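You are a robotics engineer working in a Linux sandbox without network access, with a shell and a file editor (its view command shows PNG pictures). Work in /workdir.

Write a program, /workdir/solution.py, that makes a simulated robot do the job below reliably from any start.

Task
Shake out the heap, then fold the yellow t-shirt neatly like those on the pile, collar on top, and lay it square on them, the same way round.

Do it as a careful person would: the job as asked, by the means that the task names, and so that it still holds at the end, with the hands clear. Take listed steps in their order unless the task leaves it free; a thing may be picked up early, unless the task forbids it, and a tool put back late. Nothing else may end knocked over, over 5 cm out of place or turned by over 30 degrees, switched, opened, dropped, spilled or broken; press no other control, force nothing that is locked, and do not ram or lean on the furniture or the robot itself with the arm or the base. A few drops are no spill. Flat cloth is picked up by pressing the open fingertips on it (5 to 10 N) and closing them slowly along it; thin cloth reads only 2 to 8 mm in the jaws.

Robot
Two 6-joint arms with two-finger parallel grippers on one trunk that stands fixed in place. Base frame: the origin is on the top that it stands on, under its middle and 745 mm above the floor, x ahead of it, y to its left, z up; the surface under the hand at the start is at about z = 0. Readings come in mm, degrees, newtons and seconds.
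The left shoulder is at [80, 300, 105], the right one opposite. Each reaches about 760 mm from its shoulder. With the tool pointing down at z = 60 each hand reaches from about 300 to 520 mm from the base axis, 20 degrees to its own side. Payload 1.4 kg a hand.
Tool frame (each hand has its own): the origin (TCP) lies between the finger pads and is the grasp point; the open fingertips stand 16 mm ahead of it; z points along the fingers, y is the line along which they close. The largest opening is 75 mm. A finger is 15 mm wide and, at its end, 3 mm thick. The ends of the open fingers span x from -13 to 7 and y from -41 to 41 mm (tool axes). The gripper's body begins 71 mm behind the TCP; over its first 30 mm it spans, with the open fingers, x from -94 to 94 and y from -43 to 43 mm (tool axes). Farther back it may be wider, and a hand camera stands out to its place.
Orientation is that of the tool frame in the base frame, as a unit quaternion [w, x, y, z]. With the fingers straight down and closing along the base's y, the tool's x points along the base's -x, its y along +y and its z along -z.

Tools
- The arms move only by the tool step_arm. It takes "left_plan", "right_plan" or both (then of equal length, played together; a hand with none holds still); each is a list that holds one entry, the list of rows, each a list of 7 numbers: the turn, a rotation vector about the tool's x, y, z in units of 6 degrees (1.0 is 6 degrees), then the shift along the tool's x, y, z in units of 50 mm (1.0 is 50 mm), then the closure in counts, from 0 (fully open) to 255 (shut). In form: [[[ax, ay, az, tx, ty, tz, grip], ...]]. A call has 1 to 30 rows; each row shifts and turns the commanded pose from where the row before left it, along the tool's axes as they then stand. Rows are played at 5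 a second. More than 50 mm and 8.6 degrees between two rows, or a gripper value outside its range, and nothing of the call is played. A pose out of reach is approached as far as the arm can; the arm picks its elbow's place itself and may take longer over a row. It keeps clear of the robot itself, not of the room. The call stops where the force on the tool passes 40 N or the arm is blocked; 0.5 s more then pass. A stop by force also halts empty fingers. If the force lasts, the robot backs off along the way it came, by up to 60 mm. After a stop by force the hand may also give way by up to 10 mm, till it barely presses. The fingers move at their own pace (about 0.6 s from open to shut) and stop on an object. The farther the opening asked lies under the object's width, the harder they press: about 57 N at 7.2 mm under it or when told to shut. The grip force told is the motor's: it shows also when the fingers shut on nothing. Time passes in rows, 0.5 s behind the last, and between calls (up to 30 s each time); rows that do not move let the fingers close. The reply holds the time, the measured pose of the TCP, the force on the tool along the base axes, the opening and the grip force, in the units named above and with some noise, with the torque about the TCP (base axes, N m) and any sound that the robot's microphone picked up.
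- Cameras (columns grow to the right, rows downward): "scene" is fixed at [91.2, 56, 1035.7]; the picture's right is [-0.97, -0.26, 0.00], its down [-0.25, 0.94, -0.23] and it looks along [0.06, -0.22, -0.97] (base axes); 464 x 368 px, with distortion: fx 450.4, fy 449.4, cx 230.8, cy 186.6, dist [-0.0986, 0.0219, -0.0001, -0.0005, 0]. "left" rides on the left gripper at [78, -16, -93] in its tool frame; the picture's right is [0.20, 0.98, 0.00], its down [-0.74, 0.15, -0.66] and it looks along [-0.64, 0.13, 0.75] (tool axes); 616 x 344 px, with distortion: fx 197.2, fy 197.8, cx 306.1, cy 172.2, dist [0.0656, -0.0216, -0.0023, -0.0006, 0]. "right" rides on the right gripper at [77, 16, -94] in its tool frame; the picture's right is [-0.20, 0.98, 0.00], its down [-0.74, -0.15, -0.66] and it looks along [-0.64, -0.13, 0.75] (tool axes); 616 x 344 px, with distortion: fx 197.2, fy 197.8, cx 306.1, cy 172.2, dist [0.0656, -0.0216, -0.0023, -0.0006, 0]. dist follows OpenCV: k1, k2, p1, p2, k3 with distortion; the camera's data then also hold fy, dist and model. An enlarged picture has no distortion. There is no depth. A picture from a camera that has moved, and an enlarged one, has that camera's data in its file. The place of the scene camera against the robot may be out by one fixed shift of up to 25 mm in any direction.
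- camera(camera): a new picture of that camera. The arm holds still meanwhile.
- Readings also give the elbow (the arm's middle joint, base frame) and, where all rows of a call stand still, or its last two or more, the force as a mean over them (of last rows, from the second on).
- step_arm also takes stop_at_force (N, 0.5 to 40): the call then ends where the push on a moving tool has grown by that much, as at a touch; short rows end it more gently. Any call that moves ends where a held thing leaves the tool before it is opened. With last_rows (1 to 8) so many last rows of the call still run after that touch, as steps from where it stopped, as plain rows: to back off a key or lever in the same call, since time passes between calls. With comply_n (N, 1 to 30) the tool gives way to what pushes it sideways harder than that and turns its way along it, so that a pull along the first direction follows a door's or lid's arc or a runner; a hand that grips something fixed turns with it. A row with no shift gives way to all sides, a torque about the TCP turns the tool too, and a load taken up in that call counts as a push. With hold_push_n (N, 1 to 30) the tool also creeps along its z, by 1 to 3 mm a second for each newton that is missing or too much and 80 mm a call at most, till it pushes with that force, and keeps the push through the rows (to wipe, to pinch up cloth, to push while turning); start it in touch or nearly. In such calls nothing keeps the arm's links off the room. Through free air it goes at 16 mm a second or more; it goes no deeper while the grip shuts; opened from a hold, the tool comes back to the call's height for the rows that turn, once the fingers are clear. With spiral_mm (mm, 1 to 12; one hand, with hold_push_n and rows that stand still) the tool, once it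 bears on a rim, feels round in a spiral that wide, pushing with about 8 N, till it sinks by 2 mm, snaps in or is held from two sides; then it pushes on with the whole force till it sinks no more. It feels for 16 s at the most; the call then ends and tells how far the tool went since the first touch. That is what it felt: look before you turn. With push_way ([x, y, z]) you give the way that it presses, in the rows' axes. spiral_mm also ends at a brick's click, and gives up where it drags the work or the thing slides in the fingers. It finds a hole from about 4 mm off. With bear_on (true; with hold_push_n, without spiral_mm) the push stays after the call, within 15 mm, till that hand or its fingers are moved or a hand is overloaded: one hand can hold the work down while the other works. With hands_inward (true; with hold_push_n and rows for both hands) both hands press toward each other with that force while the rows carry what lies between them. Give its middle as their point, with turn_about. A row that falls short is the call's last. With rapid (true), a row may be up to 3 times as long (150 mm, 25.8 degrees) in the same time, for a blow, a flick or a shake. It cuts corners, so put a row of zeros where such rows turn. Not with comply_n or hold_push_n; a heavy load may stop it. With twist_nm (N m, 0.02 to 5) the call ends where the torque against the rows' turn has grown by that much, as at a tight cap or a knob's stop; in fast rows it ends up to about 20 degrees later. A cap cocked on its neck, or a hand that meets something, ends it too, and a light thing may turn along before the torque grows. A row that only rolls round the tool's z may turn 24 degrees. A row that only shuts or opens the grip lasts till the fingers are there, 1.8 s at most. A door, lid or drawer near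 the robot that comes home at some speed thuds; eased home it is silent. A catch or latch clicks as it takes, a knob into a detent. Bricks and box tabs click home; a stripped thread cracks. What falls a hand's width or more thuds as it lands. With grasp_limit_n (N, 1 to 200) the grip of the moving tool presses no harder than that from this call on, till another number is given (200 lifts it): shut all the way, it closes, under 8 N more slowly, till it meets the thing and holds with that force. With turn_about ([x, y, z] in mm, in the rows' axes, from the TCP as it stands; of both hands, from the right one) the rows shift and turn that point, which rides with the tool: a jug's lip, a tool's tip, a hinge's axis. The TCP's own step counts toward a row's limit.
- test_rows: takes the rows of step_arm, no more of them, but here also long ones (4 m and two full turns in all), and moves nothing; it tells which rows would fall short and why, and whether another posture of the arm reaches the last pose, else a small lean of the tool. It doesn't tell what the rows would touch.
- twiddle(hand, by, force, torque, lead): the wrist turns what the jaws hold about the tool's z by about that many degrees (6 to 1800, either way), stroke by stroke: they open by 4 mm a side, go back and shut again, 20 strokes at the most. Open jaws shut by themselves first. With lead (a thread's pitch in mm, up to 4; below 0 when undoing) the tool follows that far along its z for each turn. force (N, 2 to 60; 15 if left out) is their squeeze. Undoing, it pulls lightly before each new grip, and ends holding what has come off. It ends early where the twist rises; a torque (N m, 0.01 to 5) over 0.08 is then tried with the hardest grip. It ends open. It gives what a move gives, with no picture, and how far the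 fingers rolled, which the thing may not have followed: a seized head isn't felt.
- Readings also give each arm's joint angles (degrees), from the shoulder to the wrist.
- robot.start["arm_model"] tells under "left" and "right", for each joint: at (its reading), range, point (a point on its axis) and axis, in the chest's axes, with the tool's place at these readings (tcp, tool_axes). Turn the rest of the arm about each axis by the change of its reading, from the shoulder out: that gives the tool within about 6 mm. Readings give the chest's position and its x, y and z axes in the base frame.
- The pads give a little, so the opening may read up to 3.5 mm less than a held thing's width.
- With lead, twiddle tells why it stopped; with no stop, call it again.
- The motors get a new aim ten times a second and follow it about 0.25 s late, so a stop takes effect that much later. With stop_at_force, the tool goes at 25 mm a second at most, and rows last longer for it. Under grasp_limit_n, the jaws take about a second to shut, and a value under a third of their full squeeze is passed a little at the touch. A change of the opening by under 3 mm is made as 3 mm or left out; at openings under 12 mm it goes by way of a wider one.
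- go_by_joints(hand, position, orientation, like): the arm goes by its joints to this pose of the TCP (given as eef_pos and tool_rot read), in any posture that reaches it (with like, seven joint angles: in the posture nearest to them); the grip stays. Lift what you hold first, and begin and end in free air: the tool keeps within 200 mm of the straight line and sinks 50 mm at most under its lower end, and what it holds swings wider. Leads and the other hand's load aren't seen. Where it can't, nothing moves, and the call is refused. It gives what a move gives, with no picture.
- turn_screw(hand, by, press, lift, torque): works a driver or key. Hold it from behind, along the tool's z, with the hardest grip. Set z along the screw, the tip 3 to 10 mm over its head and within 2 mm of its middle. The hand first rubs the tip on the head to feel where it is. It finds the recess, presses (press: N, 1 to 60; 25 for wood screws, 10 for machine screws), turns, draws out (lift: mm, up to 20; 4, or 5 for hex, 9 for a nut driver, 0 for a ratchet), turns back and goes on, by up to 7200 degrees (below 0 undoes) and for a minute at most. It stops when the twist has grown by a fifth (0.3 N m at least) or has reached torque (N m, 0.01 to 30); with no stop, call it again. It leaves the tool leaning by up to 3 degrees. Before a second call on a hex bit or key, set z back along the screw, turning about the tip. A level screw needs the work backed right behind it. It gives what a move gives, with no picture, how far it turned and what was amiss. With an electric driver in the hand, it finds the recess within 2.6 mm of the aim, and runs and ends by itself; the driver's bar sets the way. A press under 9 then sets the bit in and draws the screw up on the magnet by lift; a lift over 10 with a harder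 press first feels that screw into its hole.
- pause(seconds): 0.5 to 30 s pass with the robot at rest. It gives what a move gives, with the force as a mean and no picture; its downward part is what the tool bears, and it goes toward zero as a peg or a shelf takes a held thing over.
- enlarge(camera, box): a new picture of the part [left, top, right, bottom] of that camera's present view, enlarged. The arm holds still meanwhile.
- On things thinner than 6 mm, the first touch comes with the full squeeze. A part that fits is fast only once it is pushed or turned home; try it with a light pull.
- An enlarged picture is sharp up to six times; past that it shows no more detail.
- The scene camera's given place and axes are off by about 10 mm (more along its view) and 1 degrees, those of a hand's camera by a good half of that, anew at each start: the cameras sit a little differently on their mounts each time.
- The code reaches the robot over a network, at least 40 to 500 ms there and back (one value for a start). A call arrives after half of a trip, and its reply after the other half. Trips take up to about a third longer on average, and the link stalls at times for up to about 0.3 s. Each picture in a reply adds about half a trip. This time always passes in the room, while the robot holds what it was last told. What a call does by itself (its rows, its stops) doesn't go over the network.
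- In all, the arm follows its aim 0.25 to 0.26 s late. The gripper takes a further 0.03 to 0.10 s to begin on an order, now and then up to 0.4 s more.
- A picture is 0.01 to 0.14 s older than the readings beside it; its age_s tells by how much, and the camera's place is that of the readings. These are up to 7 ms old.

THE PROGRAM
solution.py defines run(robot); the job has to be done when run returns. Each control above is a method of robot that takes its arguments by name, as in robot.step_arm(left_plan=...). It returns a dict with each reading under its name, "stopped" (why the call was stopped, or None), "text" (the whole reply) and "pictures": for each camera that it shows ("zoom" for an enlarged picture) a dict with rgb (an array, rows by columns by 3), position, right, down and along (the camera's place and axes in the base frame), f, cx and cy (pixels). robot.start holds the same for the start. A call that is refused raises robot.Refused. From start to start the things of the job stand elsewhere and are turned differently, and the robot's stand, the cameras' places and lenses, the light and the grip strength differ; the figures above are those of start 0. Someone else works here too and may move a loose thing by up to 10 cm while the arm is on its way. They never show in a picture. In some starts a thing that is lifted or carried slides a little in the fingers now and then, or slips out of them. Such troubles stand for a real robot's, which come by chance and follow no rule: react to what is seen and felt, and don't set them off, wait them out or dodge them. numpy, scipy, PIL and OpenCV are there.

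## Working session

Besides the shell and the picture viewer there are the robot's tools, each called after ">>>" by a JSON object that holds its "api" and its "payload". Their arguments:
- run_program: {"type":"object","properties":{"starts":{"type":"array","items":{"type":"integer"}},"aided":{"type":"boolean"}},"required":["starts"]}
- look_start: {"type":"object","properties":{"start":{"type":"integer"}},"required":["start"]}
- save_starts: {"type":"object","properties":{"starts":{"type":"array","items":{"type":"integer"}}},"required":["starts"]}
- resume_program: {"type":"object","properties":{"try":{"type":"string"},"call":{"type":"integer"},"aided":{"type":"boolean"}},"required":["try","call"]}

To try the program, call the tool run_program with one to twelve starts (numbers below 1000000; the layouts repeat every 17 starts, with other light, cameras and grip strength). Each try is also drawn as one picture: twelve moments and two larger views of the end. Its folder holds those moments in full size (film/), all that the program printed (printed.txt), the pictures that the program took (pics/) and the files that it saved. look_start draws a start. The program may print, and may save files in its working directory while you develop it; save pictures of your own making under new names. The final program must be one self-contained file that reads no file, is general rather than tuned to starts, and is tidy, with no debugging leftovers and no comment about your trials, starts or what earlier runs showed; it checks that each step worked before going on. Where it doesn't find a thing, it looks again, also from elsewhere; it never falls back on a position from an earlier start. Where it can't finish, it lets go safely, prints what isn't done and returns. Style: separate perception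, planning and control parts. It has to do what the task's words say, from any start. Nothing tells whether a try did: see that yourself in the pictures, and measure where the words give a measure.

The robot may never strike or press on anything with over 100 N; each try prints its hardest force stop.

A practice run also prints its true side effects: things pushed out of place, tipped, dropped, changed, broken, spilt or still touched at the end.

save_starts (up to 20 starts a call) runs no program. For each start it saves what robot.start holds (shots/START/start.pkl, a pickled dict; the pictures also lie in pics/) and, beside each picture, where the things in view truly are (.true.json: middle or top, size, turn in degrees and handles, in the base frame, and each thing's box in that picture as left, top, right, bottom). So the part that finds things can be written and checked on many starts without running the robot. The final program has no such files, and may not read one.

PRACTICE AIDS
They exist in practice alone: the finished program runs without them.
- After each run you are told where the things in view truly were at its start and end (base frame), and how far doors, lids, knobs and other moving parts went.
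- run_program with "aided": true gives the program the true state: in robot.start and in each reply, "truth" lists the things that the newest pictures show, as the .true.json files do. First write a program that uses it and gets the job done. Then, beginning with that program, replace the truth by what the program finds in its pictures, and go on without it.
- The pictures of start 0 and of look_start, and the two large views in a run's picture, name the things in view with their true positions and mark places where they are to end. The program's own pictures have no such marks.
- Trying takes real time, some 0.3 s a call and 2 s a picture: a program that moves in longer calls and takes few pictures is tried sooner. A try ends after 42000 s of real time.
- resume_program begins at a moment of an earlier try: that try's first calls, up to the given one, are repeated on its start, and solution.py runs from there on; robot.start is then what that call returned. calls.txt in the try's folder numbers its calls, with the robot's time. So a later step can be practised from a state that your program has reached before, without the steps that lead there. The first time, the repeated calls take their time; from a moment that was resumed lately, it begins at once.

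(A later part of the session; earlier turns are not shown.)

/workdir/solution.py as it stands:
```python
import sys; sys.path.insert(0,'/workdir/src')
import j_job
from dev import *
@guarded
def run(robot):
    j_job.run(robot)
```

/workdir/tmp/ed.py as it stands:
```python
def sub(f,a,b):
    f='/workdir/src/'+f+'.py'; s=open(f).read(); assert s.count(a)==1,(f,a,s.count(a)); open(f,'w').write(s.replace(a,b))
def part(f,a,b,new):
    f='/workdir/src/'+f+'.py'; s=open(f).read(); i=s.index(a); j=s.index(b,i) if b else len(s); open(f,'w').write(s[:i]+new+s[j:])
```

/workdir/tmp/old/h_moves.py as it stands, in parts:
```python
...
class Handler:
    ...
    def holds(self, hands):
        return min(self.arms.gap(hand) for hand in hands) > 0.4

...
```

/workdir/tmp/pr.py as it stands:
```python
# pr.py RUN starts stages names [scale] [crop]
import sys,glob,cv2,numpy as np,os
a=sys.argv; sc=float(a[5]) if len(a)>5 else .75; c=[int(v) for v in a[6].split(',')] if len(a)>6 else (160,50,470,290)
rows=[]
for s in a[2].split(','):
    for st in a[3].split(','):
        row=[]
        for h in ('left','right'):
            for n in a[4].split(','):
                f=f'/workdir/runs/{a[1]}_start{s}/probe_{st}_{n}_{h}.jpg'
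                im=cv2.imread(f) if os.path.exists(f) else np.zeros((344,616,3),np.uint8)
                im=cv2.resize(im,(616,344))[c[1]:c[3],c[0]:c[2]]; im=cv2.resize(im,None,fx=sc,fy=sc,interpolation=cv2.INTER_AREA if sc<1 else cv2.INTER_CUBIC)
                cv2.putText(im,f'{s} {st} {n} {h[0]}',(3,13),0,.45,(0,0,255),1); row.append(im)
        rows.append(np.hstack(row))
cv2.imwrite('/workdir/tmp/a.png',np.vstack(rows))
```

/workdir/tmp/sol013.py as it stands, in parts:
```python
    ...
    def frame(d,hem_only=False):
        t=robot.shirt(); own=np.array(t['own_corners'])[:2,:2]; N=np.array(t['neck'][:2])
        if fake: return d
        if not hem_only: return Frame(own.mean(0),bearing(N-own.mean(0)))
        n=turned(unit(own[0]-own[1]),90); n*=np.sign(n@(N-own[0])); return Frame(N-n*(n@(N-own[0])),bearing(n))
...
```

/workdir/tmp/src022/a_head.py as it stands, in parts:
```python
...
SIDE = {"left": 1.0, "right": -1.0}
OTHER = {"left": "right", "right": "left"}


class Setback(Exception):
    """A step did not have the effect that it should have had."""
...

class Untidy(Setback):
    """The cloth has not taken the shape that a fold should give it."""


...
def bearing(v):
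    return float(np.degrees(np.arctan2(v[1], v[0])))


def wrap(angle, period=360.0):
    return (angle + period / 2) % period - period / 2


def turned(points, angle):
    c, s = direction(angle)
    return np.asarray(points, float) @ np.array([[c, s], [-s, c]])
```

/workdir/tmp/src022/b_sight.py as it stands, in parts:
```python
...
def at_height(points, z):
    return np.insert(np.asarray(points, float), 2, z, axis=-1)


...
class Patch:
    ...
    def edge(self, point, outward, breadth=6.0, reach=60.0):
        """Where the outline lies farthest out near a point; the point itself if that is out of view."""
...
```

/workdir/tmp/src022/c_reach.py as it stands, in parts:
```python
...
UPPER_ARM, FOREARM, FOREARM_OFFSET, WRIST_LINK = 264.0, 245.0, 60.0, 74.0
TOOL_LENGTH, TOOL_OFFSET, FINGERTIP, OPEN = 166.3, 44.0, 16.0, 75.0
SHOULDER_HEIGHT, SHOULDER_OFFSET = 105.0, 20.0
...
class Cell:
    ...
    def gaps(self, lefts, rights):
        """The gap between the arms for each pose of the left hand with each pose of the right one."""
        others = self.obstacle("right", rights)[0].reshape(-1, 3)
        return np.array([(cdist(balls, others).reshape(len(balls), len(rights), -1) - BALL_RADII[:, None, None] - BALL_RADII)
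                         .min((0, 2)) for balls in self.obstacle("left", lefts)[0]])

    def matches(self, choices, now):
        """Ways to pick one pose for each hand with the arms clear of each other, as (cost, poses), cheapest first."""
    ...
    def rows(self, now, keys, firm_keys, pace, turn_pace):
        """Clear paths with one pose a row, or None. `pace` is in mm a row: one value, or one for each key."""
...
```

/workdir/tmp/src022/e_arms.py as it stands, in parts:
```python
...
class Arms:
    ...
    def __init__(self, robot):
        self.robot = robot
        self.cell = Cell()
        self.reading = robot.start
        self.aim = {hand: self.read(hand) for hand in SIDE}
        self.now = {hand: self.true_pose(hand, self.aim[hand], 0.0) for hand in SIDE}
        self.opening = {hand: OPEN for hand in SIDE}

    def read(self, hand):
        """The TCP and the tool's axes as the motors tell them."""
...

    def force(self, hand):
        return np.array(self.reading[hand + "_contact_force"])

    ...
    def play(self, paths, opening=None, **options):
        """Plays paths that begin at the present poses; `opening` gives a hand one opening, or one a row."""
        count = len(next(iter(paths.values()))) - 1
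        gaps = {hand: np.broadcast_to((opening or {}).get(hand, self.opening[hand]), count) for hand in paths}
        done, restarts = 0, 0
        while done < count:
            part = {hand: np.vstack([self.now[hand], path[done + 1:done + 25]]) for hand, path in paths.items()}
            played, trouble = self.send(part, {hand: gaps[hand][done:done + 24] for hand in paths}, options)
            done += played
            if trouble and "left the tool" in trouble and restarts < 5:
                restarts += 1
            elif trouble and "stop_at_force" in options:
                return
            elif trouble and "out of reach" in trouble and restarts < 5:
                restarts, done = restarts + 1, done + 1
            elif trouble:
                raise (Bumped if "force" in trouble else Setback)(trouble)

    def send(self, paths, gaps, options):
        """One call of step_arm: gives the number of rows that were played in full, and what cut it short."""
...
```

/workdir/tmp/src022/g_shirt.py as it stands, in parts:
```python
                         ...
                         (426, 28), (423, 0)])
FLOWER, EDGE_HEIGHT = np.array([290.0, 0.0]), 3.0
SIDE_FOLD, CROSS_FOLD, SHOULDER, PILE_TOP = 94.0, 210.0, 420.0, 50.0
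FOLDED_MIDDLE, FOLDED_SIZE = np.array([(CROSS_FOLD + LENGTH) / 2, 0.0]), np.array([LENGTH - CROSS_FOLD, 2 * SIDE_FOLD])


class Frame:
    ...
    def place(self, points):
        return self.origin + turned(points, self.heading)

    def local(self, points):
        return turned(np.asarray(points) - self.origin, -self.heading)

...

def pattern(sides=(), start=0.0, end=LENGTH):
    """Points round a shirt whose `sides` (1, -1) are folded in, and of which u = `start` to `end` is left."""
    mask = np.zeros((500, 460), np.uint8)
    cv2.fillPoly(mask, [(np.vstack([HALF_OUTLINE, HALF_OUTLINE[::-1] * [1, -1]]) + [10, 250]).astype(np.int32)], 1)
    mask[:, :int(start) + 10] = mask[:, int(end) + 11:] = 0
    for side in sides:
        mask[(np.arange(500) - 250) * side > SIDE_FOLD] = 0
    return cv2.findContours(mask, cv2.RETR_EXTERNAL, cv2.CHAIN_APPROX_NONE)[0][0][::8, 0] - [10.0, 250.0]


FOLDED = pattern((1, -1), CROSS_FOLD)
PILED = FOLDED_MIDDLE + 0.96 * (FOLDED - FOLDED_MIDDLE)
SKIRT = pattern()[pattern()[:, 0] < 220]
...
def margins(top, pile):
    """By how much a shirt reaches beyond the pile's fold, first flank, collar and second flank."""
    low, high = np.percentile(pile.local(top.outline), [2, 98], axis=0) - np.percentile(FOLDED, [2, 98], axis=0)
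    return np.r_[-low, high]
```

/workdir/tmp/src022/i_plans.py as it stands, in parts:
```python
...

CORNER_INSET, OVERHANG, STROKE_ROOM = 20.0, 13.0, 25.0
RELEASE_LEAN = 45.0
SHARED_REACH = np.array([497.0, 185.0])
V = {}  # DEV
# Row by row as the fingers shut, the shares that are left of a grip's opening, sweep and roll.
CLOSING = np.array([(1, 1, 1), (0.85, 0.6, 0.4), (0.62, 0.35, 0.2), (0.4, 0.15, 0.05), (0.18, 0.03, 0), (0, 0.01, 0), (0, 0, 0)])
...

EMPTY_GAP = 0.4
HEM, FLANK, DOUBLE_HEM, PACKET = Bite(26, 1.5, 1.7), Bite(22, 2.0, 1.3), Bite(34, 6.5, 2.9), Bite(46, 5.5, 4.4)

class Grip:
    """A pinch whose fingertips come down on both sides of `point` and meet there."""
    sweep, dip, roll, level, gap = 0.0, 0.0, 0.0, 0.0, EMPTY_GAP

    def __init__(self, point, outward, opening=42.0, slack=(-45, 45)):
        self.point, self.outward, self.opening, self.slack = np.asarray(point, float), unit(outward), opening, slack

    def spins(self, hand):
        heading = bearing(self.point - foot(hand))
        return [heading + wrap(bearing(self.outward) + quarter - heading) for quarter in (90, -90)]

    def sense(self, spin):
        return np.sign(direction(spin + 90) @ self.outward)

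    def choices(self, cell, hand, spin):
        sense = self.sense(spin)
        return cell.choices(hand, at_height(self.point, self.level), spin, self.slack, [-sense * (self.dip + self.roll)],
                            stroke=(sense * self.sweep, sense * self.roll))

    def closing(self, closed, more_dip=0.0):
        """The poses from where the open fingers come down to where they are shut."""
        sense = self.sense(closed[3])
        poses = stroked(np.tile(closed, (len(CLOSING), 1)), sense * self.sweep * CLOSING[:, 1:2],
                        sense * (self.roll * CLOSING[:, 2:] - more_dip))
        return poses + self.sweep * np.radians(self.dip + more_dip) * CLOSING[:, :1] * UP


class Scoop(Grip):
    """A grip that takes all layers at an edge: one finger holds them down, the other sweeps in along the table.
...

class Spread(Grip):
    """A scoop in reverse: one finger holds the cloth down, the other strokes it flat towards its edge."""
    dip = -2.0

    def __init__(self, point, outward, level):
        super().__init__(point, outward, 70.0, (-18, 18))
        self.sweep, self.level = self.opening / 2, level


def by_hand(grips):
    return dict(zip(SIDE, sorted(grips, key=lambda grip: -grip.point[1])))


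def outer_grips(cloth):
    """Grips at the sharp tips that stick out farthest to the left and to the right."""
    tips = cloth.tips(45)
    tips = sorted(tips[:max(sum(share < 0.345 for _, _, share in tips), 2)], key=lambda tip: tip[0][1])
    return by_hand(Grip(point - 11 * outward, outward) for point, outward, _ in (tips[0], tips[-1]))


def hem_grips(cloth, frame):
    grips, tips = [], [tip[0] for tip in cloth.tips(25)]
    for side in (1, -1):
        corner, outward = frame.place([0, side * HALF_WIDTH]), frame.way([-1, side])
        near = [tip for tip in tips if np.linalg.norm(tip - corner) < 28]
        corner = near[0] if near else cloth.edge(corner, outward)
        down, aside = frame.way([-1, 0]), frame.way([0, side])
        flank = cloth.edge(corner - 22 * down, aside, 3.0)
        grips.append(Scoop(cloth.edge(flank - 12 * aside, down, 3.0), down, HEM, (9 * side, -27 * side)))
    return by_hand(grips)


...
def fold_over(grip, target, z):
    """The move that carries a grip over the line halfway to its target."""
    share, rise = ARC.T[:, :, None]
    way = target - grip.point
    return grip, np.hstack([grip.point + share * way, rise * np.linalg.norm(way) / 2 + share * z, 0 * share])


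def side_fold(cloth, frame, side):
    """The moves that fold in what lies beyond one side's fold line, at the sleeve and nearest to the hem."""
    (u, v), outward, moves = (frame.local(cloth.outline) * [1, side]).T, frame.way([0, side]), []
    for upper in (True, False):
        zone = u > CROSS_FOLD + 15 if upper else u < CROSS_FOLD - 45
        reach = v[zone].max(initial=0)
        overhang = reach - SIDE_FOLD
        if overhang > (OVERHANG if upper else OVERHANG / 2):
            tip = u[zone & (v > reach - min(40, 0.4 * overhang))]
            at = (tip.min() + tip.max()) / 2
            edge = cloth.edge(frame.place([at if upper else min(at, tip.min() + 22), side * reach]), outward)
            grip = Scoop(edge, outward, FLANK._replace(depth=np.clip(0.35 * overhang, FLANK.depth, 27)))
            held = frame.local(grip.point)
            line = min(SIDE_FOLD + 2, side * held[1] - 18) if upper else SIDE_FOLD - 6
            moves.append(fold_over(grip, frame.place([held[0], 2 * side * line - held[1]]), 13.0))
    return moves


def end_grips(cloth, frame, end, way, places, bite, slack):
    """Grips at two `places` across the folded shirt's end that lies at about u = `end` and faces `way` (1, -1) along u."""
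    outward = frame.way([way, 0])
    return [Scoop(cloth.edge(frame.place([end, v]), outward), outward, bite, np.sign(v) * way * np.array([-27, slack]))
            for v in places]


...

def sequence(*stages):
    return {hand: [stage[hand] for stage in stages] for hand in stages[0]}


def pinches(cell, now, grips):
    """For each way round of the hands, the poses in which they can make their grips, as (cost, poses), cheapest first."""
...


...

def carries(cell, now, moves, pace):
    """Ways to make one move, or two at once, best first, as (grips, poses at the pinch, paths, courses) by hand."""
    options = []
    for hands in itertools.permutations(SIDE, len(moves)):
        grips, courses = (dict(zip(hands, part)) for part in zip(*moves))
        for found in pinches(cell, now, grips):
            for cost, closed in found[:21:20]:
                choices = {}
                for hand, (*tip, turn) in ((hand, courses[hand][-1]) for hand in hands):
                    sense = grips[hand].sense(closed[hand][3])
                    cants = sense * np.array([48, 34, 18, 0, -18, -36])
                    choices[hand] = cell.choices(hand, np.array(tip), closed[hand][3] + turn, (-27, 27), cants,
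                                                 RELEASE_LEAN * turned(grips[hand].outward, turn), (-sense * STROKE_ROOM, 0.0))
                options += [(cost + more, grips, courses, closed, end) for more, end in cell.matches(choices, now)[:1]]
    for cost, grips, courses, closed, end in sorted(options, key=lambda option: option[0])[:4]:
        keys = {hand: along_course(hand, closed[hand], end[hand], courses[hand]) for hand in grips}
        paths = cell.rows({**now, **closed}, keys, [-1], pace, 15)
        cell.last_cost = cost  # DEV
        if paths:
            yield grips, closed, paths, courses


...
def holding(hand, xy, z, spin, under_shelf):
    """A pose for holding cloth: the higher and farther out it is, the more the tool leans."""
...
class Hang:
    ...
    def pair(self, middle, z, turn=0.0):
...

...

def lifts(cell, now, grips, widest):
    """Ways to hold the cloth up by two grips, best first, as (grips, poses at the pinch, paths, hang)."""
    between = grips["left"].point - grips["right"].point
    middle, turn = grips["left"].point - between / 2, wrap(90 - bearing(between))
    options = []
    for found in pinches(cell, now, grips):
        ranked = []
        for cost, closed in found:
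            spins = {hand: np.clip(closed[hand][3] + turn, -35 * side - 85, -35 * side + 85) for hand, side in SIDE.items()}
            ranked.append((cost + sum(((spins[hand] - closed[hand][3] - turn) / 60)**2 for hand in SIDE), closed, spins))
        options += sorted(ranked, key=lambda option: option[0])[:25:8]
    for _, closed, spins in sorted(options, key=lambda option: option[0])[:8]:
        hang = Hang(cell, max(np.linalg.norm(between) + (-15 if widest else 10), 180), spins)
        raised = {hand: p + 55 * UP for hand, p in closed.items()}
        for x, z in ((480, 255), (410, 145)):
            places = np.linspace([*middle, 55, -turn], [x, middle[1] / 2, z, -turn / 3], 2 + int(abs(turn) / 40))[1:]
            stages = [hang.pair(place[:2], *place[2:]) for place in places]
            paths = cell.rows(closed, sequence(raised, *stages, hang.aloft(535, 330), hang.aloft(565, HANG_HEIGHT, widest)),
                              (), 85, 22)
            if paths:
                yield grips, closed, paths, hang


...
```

View /workdir/tmp/a.png

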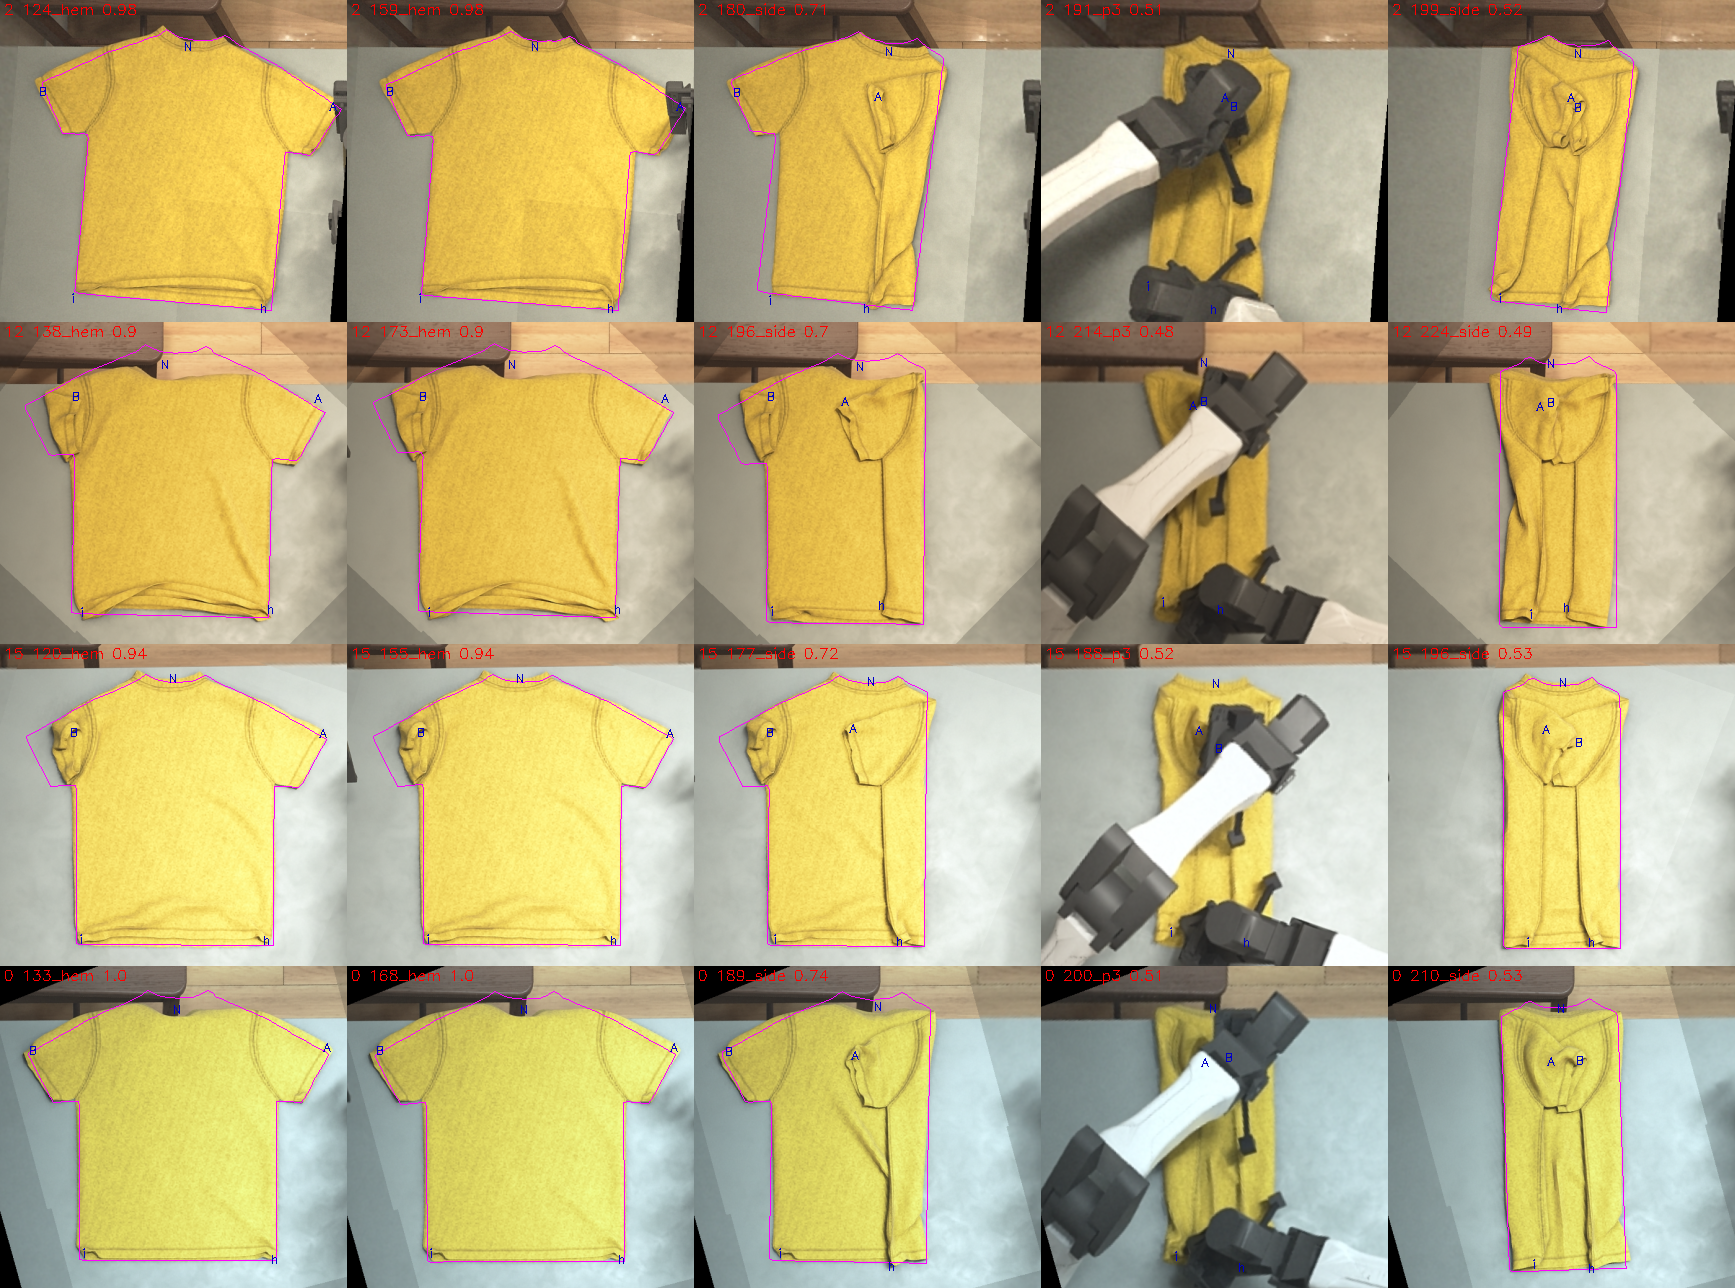

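```bash
cd /workdir; for s in 6 10 3; do awk '/located sidehang/{f=1} f{print} /located side /{if(f)exit}' runs/022_start$s/log.txt | grep -v "camera=" | sed 's/array//g; s/  */ /g; s/real=[0-9]* //' | cut -c1-210 | head -14; done; python tmp/pr.py 022 6,10,3 3 pinched,held,opened 0.5
```

```text
# located sidehang [308.8 214.2] -88.8 0.82 111683.0
192 step_arm t=233.6 right_plan=9 left_plan=9 rapid=True | l [447.0, 189.5, 82.3] F=[-1, -1, 1] gap=32.8 | r [539.1, -127.2, 75.3] F=[-4, -1, 0] gap=38.3
# take {'left': ([431.9, 201. , 16.2, -88.8, -8.1, 3.8]), 'right': ([ 534.1, -101.5, 16. , 55.2, 13.9, 34.1])} {'right': ([275.1, -92.1, 24. , 55.2, 41.7, -24.1]), 'left': ([358.8, 205. , 29.1, -79.8, 21.3, -16
194 step_arm t=235.5 right_plan=4 left_plan=4 | l [448.1, 188.5, 18.4] F=[-1, 0, 1] gap=32.8 | r [542.9, -125.4, 10.8] F=[2, 0, 5] gap=38.6
195 step_arm t=236.3 right_plan=1 left_plan=1 | l [448.3, 188.9, 16.9] F=[-2, 0, 6] gap=32.8 | r [544.5, -124.2, 9.7] F=[-1, 0, 6] gap=38.6
196 step_arm t=237.1 right_plan=1 left_plan=1 | l [448.1, 188.9, 16.4] F=[-1, -1, 9] gap=32.8 | r [547.4, -121.5, 8.7] F=[-1, -1, 9] gap=38.6
197 step_arm t=243.7 right_plan=6 left_plan=6 | l [436.8, 191.7, 15.9] F=[4, -2, 11] gap=2.3 | r [539.5, -111.3, 9.0] F=[1, -1, 10] gap=2.6
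# pinched right Scoop 38 lag 12.6 gap 2.6 [13.2 6. -0.6]
# pinched left Scoop 33 lag 5.0 gap 2.3 [ 5.3 6.2 -4.9]
200 step_arm t=246.7 right_plan=11 left_plan=11 rapid=True | l [359.0, 195.2, 32.6] F=[3, -2, 1] gap=2.3 | r [279.6, -104.3, 32.6] F=[1, 0, 3] gap=2.3
204 step_arm t=248.5 right_plan=3 left_plan=3 | l [339.7, 189.0, 41.5] F=[1, 0, 0] gap=50.2 | r [268.0, -96.1, 51.6] F=[0, -2, 1] gap=50.5
# opened 48 []
207 step_arm t=249.9 right_plan=3 left_plan=3 | l [312.2, 182.2, 85.0] F=[0, 0, -2] gap=50.2 | r [253.3, -83.3, 94.7] F=[1, 0, 0] gap=50.5
208 step_arm t=252.1 left_plan=7 right_plan=7 rapid=True | l [451.7, 300.0, 125.6] F=[0, 1, 1] gap=50.2 | r [439.6, -321.0, 112.6] F=[-1, 0, 1] gap=50.5
# located sidehang [314.1 204.4] -90.0 0.91 112450.0
205 step_arm t=270.2 right_plan=9 left_plan=9 rapid=True | l [464.4, 168.0, 87.2] F=[-4, 2, 1] gap=33.7 | r [550.1, -135.5, 83.1] F=[-4, -1, -1] gap=38.1
# take {'left': ([435.9, 182.9, 16.2, -90. , -8. , 4. ]), 'right': ([ 533.7, -114.3, 16. , 54. , 14.7, 33.8])} {'right': ([272.9, -99.5, 24. , 54. , 41.2, -24.9]), 'left': ([364.9, 188.5, 29.1, -81. , 20.9, -16
207 step_arm t=272.0 right_plan=4 left_plan=4 | l [465.8, 166.6, 24.4] F=[1, -1, 0] gap=33.7 | r [551.2, -135.6, 17.7] F=[-1, 0, 3] gap=38.1
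208 step_arm t=272.8 right_plan=1 left_plan=1 | l [465.6, 166.9, 21.7] F=[4, -2, 8] gap=33.7 | r [553.6, -133.4, 16.7] F=[0, -2, 7] gap=38.1
209 step_arm t=273.6 right_plan=1 left_plan=1 | l [465.7, 167.0, 21.2] F=[0, -1, 7] gap=33.7 | r [555.2, -131.3, 15.7] F=[-1, -2, 9] gap=38.1
210 step_arm t=274.4 left_plan=1 | l [465.8, 167.0, 20.8] F=[2, -2, 11] gap=33.7
211 step_arm t=276.6 right_plan=6 left_plan=6 | l [454.4, 170.6, 19.4] F=[2, -2, 10] gap=2.2 | r [549.1, -121.6, 16.5] F=[2, -1, 10] gap=2.2
# pinched right Scoop 38 lag 11.4 gap 2.2 [12.1 3.4 -2.2]
# pinched left Scoop 34 lag 3.9 gap 2.2 [ 4.1 3.4 -5.2]
214 step_arm t=279.7 right_plan=11 left_plan=11 rapid=True | l [379.7, 176.5, 43.0] F=[1, -2, 1] gap=2.2 | r [275.8, -104.1, 26.3] F=[0, -1, 2] gap=2.2
218 step_arm t=281.5 right_plan=3 left_plan=3 | l [359.7, 171.0, 52.8] F=[3, 0, 0] gap=50.3 | r [264.3, -95.7, 43.2] F=[1, -1, 0] gap=50.0
# opened 48 []
221 step_arm t=282.9 right_plan=3 left_plan=3 | l [329.1, 167.1, 96.5] F=[0, 1, -1] gap=50.3 | r [249.7, -83.8, 88.0] F=[0, 0, -1] gap=50.0
# located sidehang [308.5 209.8] -87.7 0.85 110685.0
189 step_arm t=245.4 right_plan=8 left_plan=8 rapid=True | l [439.3, 199.6, 79.7] F=[-1, 1, 0] gap=33.1 | r [553.8, -113.3, 85.0] F=[-4, -1, -1] gap=37.8
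# take {'left': ([431.6, 195.8, 16.2, -87.7, -7.8, -4.3]), 'right': ([ 541.1, -105.9, 15.2, 56.3, 17.7, 41. ])} {'right': ([ 278.2, -100.2, 24. , 56.3, 42.2, -23.3]), 'left': ([359.2, 196.3, 29.1, -78.7, 21.6, 
191 step_arm t=247.3 right_plan=4 left_plan=4 | l [439.7, 199.0, 15.7] F=[1, 0, 4] gap=33.1 | r [554.5, -112.5, 17.5] F=[0, 1, 1] gap=37.8
192 step_arm t=248.1 right_plan=1 left_plan=1 | l [439.6, 199.1, 15.1] F=[3, -2, 10] gap=33.1 | r [557.0, -111.2, 16.1] F=[-1, -1, 6] gap=37.8
193 step_arm t=248.8 right_plan=1 | r [559.7, -109.1, 15.6] F=[-1, -1, 8] gap=37.8
194 step_arm t=249.6 right_plan=1 | r [561.6, -106.8, 14.9] F=[-2, -1, 9] gap=38.2
195 step_arm t=251.8 right_plan=6 left_plan=6 | l [428.1, 200.9, 15.8] F=[4, -1, 9] gap=2.3 | r [554.1, -97.5, 14.9] F=[0, 0, 6] gap=2.3
# pinched right Scoop 38 lag 16.0 gap 2.3 [16.4 6.8 -2.8]
# pinched left Scoop 33 lag 2.0 gap 2.3 [ 1.9 4.4 -3.2]
198 step_arm t=254.9 right_plan=12 left_plan=12 rapid=True | l [351.6, 198.9, 26.5] F=[2, 0, 1] gap=2.3 | r [278.1, -103.0, 26.7] F=[0, 1, 1] gap=2.3
202 step_arm t=256.6 right_plan=3 left_plan=3 | l [333.5, 192.7, 35.5] F=[1, 0, 0] gap=49.9 | r [266.4, -96.7, 45.3] F=[0, -3, 0] gap=50.3
# opened 48 []
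205 step_arm t=258.0 right_plan=3 left_plan=3 | l [306.2, 187.1, 79.4] F=[1, 1, -1] gap=49.9 | r [249.4, -84.9, 87.9] F=[1, 0, -2] gap=50.7
```

View /workdir/tmp/a.png

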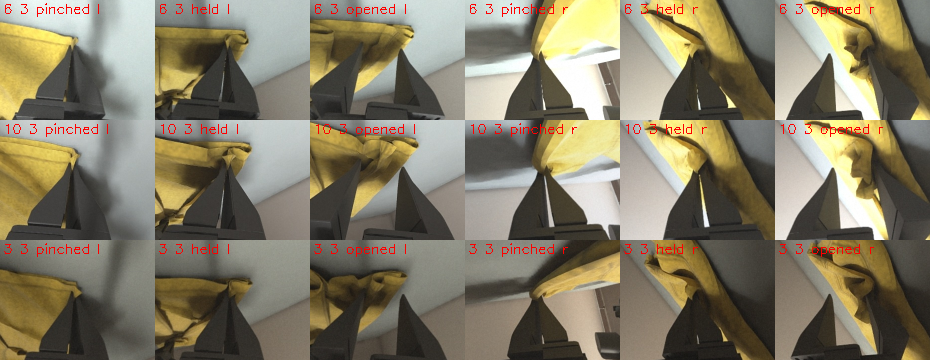

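```bash
cd /workdir
python tmp/maps.py 022_start1,022_start13,022_start3,022_start4 cuff,hem 7 0.36 60 660 -360 360; grep -n "^#" runs/022_start13/log.txt | sed 's/array//g; s/  */ /g' | cut -c1-200 | head -12; awk '/# take/{f++} f==1' runs/022_start13/log.txt | grep step_arm | cut -c1-220 | head -9
```

```text
4:# spotted {'left': (0.0, None), 'right': (10879.0, ([ 385.3, -450.4]))}
7:# pile at [ 385.3 -450.4] 27923.0 [ 388.2 -541.3]
51:# take {'left': ([171.8, 83.6, 16.7, 3. , -28. , -1.5]), 'right': ([ 240.8, -107.4, 16.9, 70.2, 6.8, 18.8])} {'left': ([549.5, -30.6, 457.8, -19.9, 109.4, 12. ]), 'right': ([ 549.4, -222.7, 456.6, 
55:# pinched left Grip 42 lag -0.8 gap 2.9 [-7.3 -2.6 7.5]
56:# pinched right Grip 42 lag -1.7 gap 1.7 [-0.2 5.4 5.9]
60:# span 477.4620377914463
63:# opened 48 ['right']
75:# located cuff [554.9 -20.7] 169.5 0.24 49105.0
85:# Setback the hands cannot get to the cloth
95:# Traceback (most recent call last):
49 step_arm real=340 t=97.3 left_plan=4 right_plan=4 | l [172.4, 73.3, 22.4] F=[0, 0, 8] gap=42.0 | r [229.5, -107.3, 17.7] F=[0, -4, 22] gap=42.3
50 step_arm real=381 t=98.5 left_plan=1 right_plan=1 | l [171.4, 72.8, 22.1] F=[1, 1, 9] gap=42.0 | r [229.9, -107.2, 19.1] F=[0, -2, 16] gap=42.3
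51 step_arm real=534 t=101.4 left_plan=6 right_plan=6 | l [169.7, 71.1, 22.4] F=[2, -2, 9] gap=2.9 | r [229.0, -103.5, 19.6] F=[0, -1, 13] gap=1.7
52 step_arm real=607 t=103.8 left_plan=15 right_plan=15 rapid=True | l [341.5, 83.7, 200.6] F=[0, -1, 0] gap=2.6 | r [371.9, -101.8, 179.9] F=[0, 0, 0] gap=0.0 STOP stopped in row 7 (right hand): the held thing left the 
53 step_arm real=672 t=106.6 left_plan=9 right_plan=9 rapid=True | l [549.4, -27.7, 471.7] F=[-3, 4, -2] gap=2.6 | r [550.6, -217.7, 447.0] F=[-4, -1, -2] gap=0.0
54 step_arm real=932 t=113.8 left_plan=16 right_plan=16 stop_at_force=7 | l [550.0, 106.2, 466.0] F=[4, -4, 1] gap=2.6 | r [550.9, -370.5, 446.4] F=[-1, 0, 1] gap=0.0
55 step_arm real=1029 t=119.3 left_plan=21 right_plan=21 rapid=True | l [230.3, 208.0, 19.3] F=[1, 0, 7] gap=2.6 | r [211.3, -254.9, 22.5] F=[0, -1, 0] gap=0.0
56 step_arm real=1060 t=120.9 left_plan=3 right_plan=3 | l [234.7, 228.9, 27.5] F=[1, -2, 0] gap=51.0 | r [228.8, -269.4, 23.7] F=[-2, -1, 0] gap=47.6
57 step_arm real=1087 t=122.5 left_plan=3 right_plan=3 rapid=True | l [238.0, 255.2, 69.2] F=[0, 2, 0] gap=51.0 | r [250.6, -287.3, 68.4] F=[0, 1, -2] gap=47.6
```

View /workdir/tmp/a.png

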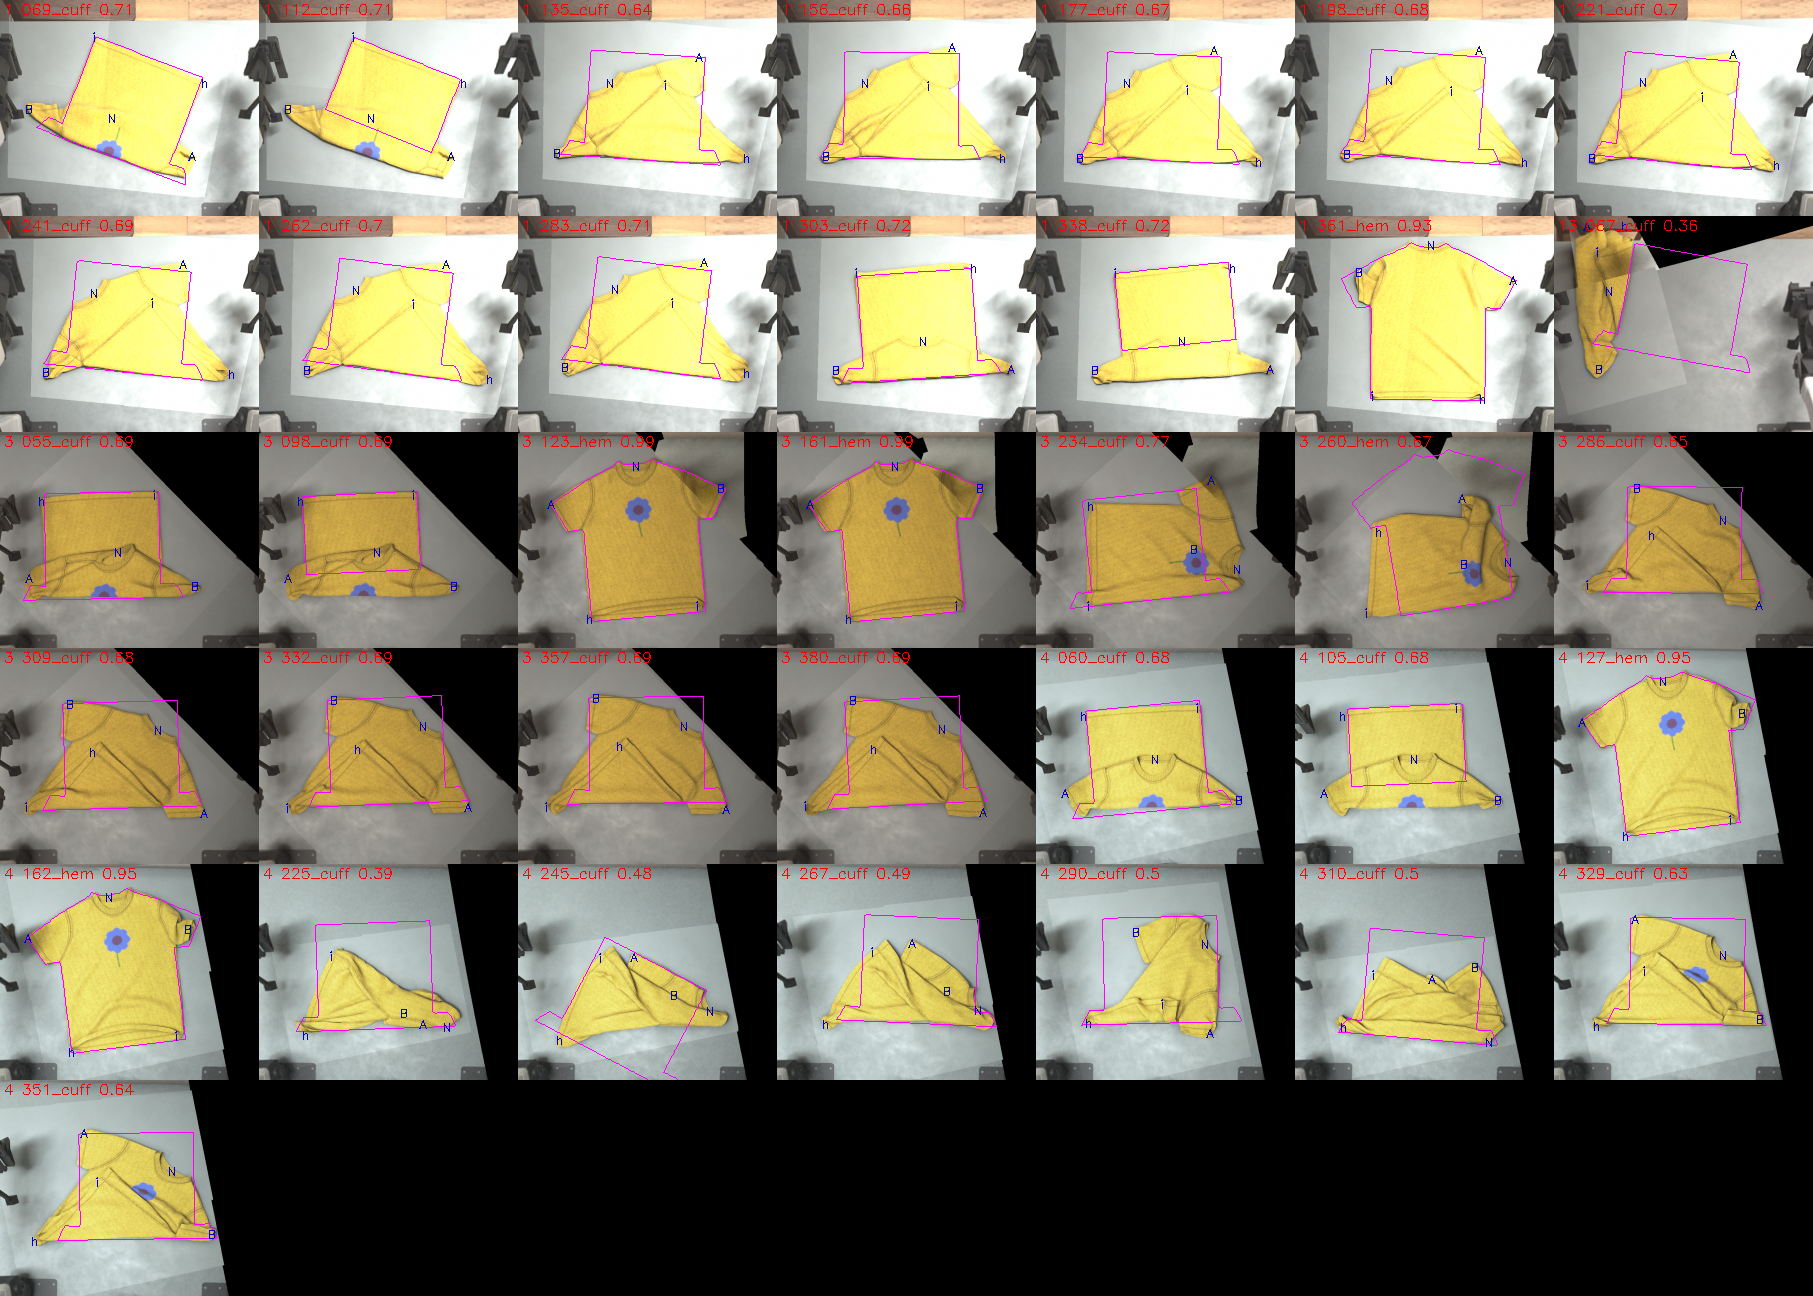

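```bash
cd /workdir
cat > tmp/x.py <<'E'
from ed import *
sub('a_head','''OTHER = {"left": "right", "right": "left"}
''','''OTHER = {"left": "right", "right": "left"}
V = {}  # DEV
''')
sub('i_plans','V = {}  # DEV\n','')
sub('a_head','''class Untidy(Setback):''','''class Slipped(Setback):
    """Cloth has left the fingers that held it."""


class Untidy(Setback):''')
# shirt
sub('g_shirt','''SIDE_FOLD, CROSS_FOLD, SHOULDER, PILE_TOP = 94.0, 210.0, 420.0, 50.0
FOLDED_MIDDLE, FOLDED_SIZE = np.array([(CROSS_FOLD + LENGTH) / 2, 0.0]), np.array([LENGTH - CROSS_FOLD, 2 * SIDE_FOLD])
''','''# The sides are folded in a little farther than on the pile, since they spread while the shirt is turned over.
SIDE_FOLD, CROSS_FOLD, FOLDED_HEM, PILE_TOP = 86.0, 210.0, 398.0, 50.0
FOLDED_MIDDLE, FOLDED_SIZE = np.array([(CROSS_FOLD + LENGTH) / 2, 0.0]), np.array([LENGTH - CROSS_FOLD, 188.0])
''')
sub('g_shirt','def pattern(sides=(), start=0.0, end=LENGTH):','def pattern(sides=(), start=0.0, end=LENGTH, line=SIDE_FOLD):')
sub('g_shirt','* side > SIDE_FOLD] = 0','* side > line] = 0')
sub('g_shirt','PILED = FOLDED_MIDDLE + 0.96 * (FOLDED - FOLDED_MIDDLE)','PILED = FOLDED_MIDDLE + 0.96 * (pattern((1, -1), CROSS_FOLD, line=FOLDED_SIZE[1] / 2) - FOLDED_MIDDLE)')
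sub('g_shirt','np.percentile(FOLDED, [2, 98], axis=0)','np.percentile(PILED, [2, 98], axis=0)')
# plans
sub('i_plans','SHARED_REACH = np.array([497.0, 185.0])\n','')
part('i_plans','class Spread(Grip):','def by_hand','')
sub('i_plans','sweep, dip, roll, level, gap = 0.0, 0.0, 0.0, 0.0, EMPTY_GAP','sweep, dip, roll, gap = 0.0, 0.0, 0.0, EMPTY_GAP')
sub('i_plans','at_height(self.point, self.level)','at_height(self.point, 0.0)')
sub('i_plans','EMPTY_GAP = 0.4\n','')
sub('c_reach','TOOL_LENGTH, TOOL_OFFSET, FINGERTIP, OPEN = 166.3, 44.0, 16.0, 75.0','TOOL_LENGTH, TOOL_OFFSET, FINGERTIP, OPEN, EMPTY_GAP = 166.3, 44.0, 16.0, 75.0, 0.4')
part('i_plans','def outer_grips','def hem_grips','''def tip_grips(cloth, skirt, askew):
    """Pairs of grips at the tips of the outline, the likeliest to be the cuffs first.

    On a heap those are the outermost sharp tips. A shirt that was held `askew`, by a cuff and the opposite corner of the
    hem, lies with its other cuff farthest ahead.
    """
    tips = cloth.tips(45)
    if len(tips) < 2:
        raise Setback("the shirt shows no tips to hold it by")
    sharp = np.array([point for point, _, _ in tips[:max(sum(share < 0.345 for _, _, share in tips), 2)]])
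    wanted = sharp[[sharp[:, 1].argmax(), sharp[:, 1].argmin()]]
    if skirt:
        wanted = skirt.place(CUFF * [[1, 1], [1, -1]])
    elif askew:
        far = max((point for point, _, _ in tips), key=lambda point: point[0])
        wanted = [far, max(wanted, key=lambda point: np.linalg.norm(point - far))]
    pairs = [pair for pair in itertools.combinations(tips, 2) if np.linalg.norm(pair[0][0] - pair[1][0]) > 120]
    pairs.sort(key=lambda pair: cdist(wanted, [pair[0][0], pair[1][0]]).min(1).sum())
    return [by_hand(Grip(point - 11 * outward, outward) for point, outward, _ in pair) for pair in pairs[:5]]


''')
sub('g_shirt','FLOWER, EDGE_HEIGHT = np.array([290.0, 0.0]), 3.0','FLOWER, CUFF, EDGE_HEIGHT = np.array([290.0, 0.0]), np.array([300.0, 240.0]), 3.0')
sub('i_plans','''            line = min(SIDE_FOLD + 2, side * held[1] - 18) if upper else SIDE_FOLD - 6
            moves.append(fold_over(grip, frame.place([held[0], 2 * side * line - held[1]]), 13.0))''',
'''            line = min(SIDE_FOLD + 2, side * held[1] - 18) if upper else SIDE_FOLD - 6
            moves.append(fold_over(grip, frame.place([held[0] - 8 * upper, 2 * side * line - held[1]]), 13.0))''')
part('i_plans','def end_grips','def sequence','''def flanks(cloth, frame, u):
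    """The v of both edges of a shirt whose sides are folded in."""
    edges = frame.local([cloth.edge(frame.place([u, side * SIDE_FOLD]), frame.way([0, side])) for side in (1, -1)])
    return np.clip(abs(edges[:, 1]), SIDE_FOLD - 12, SIDE_FOLD + 12) * [1, -1]


def end_grip(frame, edge, bite, slack):
    """A grip on one side of the folded shirt's lower end; the hand may turn by `slack` to make room for the other."""
    return Scoop(edge, frame.way([-1, 0]), bite, np.sign(frame.local(edge)[1]) * np.array([27, -slack]))


def cross_fold(cloth, frame):
    """The moves that lay the hem over to the shoulders."""
    places = flanks(cloth, frame, 35.0) - [CORNER_INSET, -CORNER_INSET]
    grips = [end_grip(frame, cloth.edge(frame.place([0, v]), frame.way([-1, 0])), DOUBLE_HEM, 63) for v in places]
    held = frame.local([grip.point for grip in grips])
    return [fold_over(grip, frame.place([FOLDED_HEM - u, 1.04 * (v - held[:, 1].mean())]), 17.0)
            for grip, (u, v) in zip(grips, held)]


def stacking(cloth, frame, pile):
    """The moves that lift the folded shirt by its fold and lay it on the pile, its other face up."""
    span, bite = FOLD_SPAN, PACKET
    span, bite = V['span'], PACKET._replace(depth=V['depth'])  # DEV
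    middle, places = flanks(cloth, frame, CROSS_FOLD + 45).mean(), (span / 2, -span / 2)
    fold = frame.local([cloth.edge(frame.place([CROSS_FOLD, middle + v]), frame.way([-1, 0])) for v in places])[:, 0].mean()
    held, turn = fold + bite.depth, wrap(pile.heading + 180 - frame.heading)
    drop, end = LENGTH - held, held + (CROSS_FOLD - fold) / 2 - 4
    lift = [(*frame.place([held + ahead, middle]), z, 0) for ahead, z in ((8, 35), (55, 125), (80, PILE_TOP + drop + 12))]
    lay = [(*pile.place([end + ahead, 0]), PILE_TOP + z, turn)
           for ahead, z in ((drop + 30, drop + 12), (drop + 26, drop - 38), (0.63 * drop, 0.52 * drop), (50, 50), (0, 18))]
    course = np.vstack([lift, np.linspace(lift[-1], lay[0], 5)[1:-1], lay])
    return [(end_grip(frame, frame.place([fold, middle + v]), bite, 45),
             course + [(*turned([0, v], frame.heading + angle), 0, 0) for angle in course[:, 3]]) for v in places]


''')
sub('i_plans','CORNER_INSET, OVERHANG, STROKE_ROOM = 20.0, 13.0, 25.0','CORNER_INSET, OVERHANG, STROKE_ROOM, FOLD_SPAN = 18.0, 15.0, 25.0, 120.0')
part('i_plans','def carries','    for cost, grips, courses, closed, end in sorted','''def landings(cell, hand, grip, closed, end):
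    """The choices of poses in which to let go at the end of a course: the mirror image of the pinch is best."""
    *tip, turn = end
    sense, skew = grip.sense(closed[3]), round(2 * wrap(closed[3] - bearing(grip.outward) - 90, 180))
    lean = closed[4:] + (RELEASE_LEAN - closed[4:] @ grip.outward) * grip.outward
    return cell.choices(hand, np.array(tip), closed[3] + turn - skew, (min(skew, 0) - 27, max(skew, 0) + 27),
                        sense * np.array([48, 34, 18, 0, -18, -36]), turned(lean, turn), (-sense * STROKE_ROOM, 0.0))


def carries(cell, now, moves, pace):
    """Ways to make one move, or two at once, best first, as (grips, poses at the pinch, paths, courses) by hand."""
    options = []
    for hands in itertools.permutations(SIDE, len(moves)):
        grips, courses = (dict(zip(hands, part)) for part in zip(*moves))
        for found in pinches(cell, now, grips):
            for cost, closed in found[:21:20]:
                choices = {hand: landings(cell, hand, grips[hand], closed[hand], courses[hand][-1]) for hand in hands}
                options += [(cost + more, grips, courses, closed, end) for more, end in cell.matches(choices, now)[:1]]
''')
sub('i_plans','''def lifts(cell''','''def draping(cell, now, hand):
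    """A path that draws cloth which hangs from one hand across the middle of the table, towards that hand's side."""
    side = SIDE[hand]
    for top in (300, 220, 150):
        keys = [holding(hand, np.array([x, y * side]), z, now[hand][3], side != cell.open_side)
                for x, y, z in ((400, 60, top), (360, -110, top), (340, 120, 130), (340, 250, 6))]
        paths = cell.rows(now, {hand: keys}, (), 60, 20)
        if paths:
            return paths
    raise Setback("no way to lay the shirt down")


def lifts(cell''')
# arms
sub('e_arms','''            played, trouble = self.send(part, {hand: gaps[hand][done:done + 24] for hand in paths}, options)
            done += played
''','''            played, trouble = self.send(part, {hand: gaps[hand][done:done + 24] for hand in paths}, options)
            done += played
            self.way_back = {hand: np.vstack([self.now[hand], path[max(done - 1, 0)::-1]]) for hand, path in paths.items()}
            if any(self.opening[hand] == 0 and not self.holds(hand) for hand in holding):
                raise Slipped("the shirt slipped from the fingers")
''')
sub('e_arms','''        done, restarts = 0, 0
''','''        done, restarts, holding = 0, 0, list(filter(self.holds, paths))
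''')
sub('e_arms','''    def force(self, hand):''','''    def holds(self, hand):
        return self.opening[hand] == 0 and self.gap(hand) >= EMPTY_GAP

    def force(self, hand):''')
sub('e_arms','''        self.opening = {hand: OPEN for hand in SIDE}
''','''        self.opening = {hand: OPEN for hand in SIDE}
        self.way_back = {}
''')
E
cd tmp && python x.py; cd ..; grep -h "gap=" runs/022_*/log.txt | grep -o "gap=0\.[0-9]" | sort | uniq -c; grep -h "left the" runs/022_*/log.txt | cut -c1-200 | sed 's/\[[^]]*\]//g' | head -30
```

```text
    520 gap=0.0
165 step_arm real=2170 t=225.3 left_plan=6 right_plan=6 | l  F= gap=7.8 | r  F= gap=6.9 STOP stopped in row 4 (right hand): the held thing l
428 step_arm real=7197 t=575.4 left_plan=6 right_plan=6 | l  F= gap=8.3 | r  F= gap=8.2 STOP stopped in row 4 (right hand): the held thing l
52 step_arm real=607 t=103.8 left_plan=15 right_plan=15 rapid=True | l  F= gap=2.6 | r  F= gap=0.0 STOP stopped in row 7 (right hand): the 
214 step_arm real=3059 t=311.0 left_plan=6 right_plan=6 | l  F= gap=8.6 | r  F= gap=8.2 STOP stopped in row 4 (left hand): the held thing left 
278 step_arm real=4979 t=368.9 left_plan=6 right_plan=6 | l  F= gap=7.8 | r  F= gap=7.7 STOP stopped in row 4 (left hand): the held thing lef
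```

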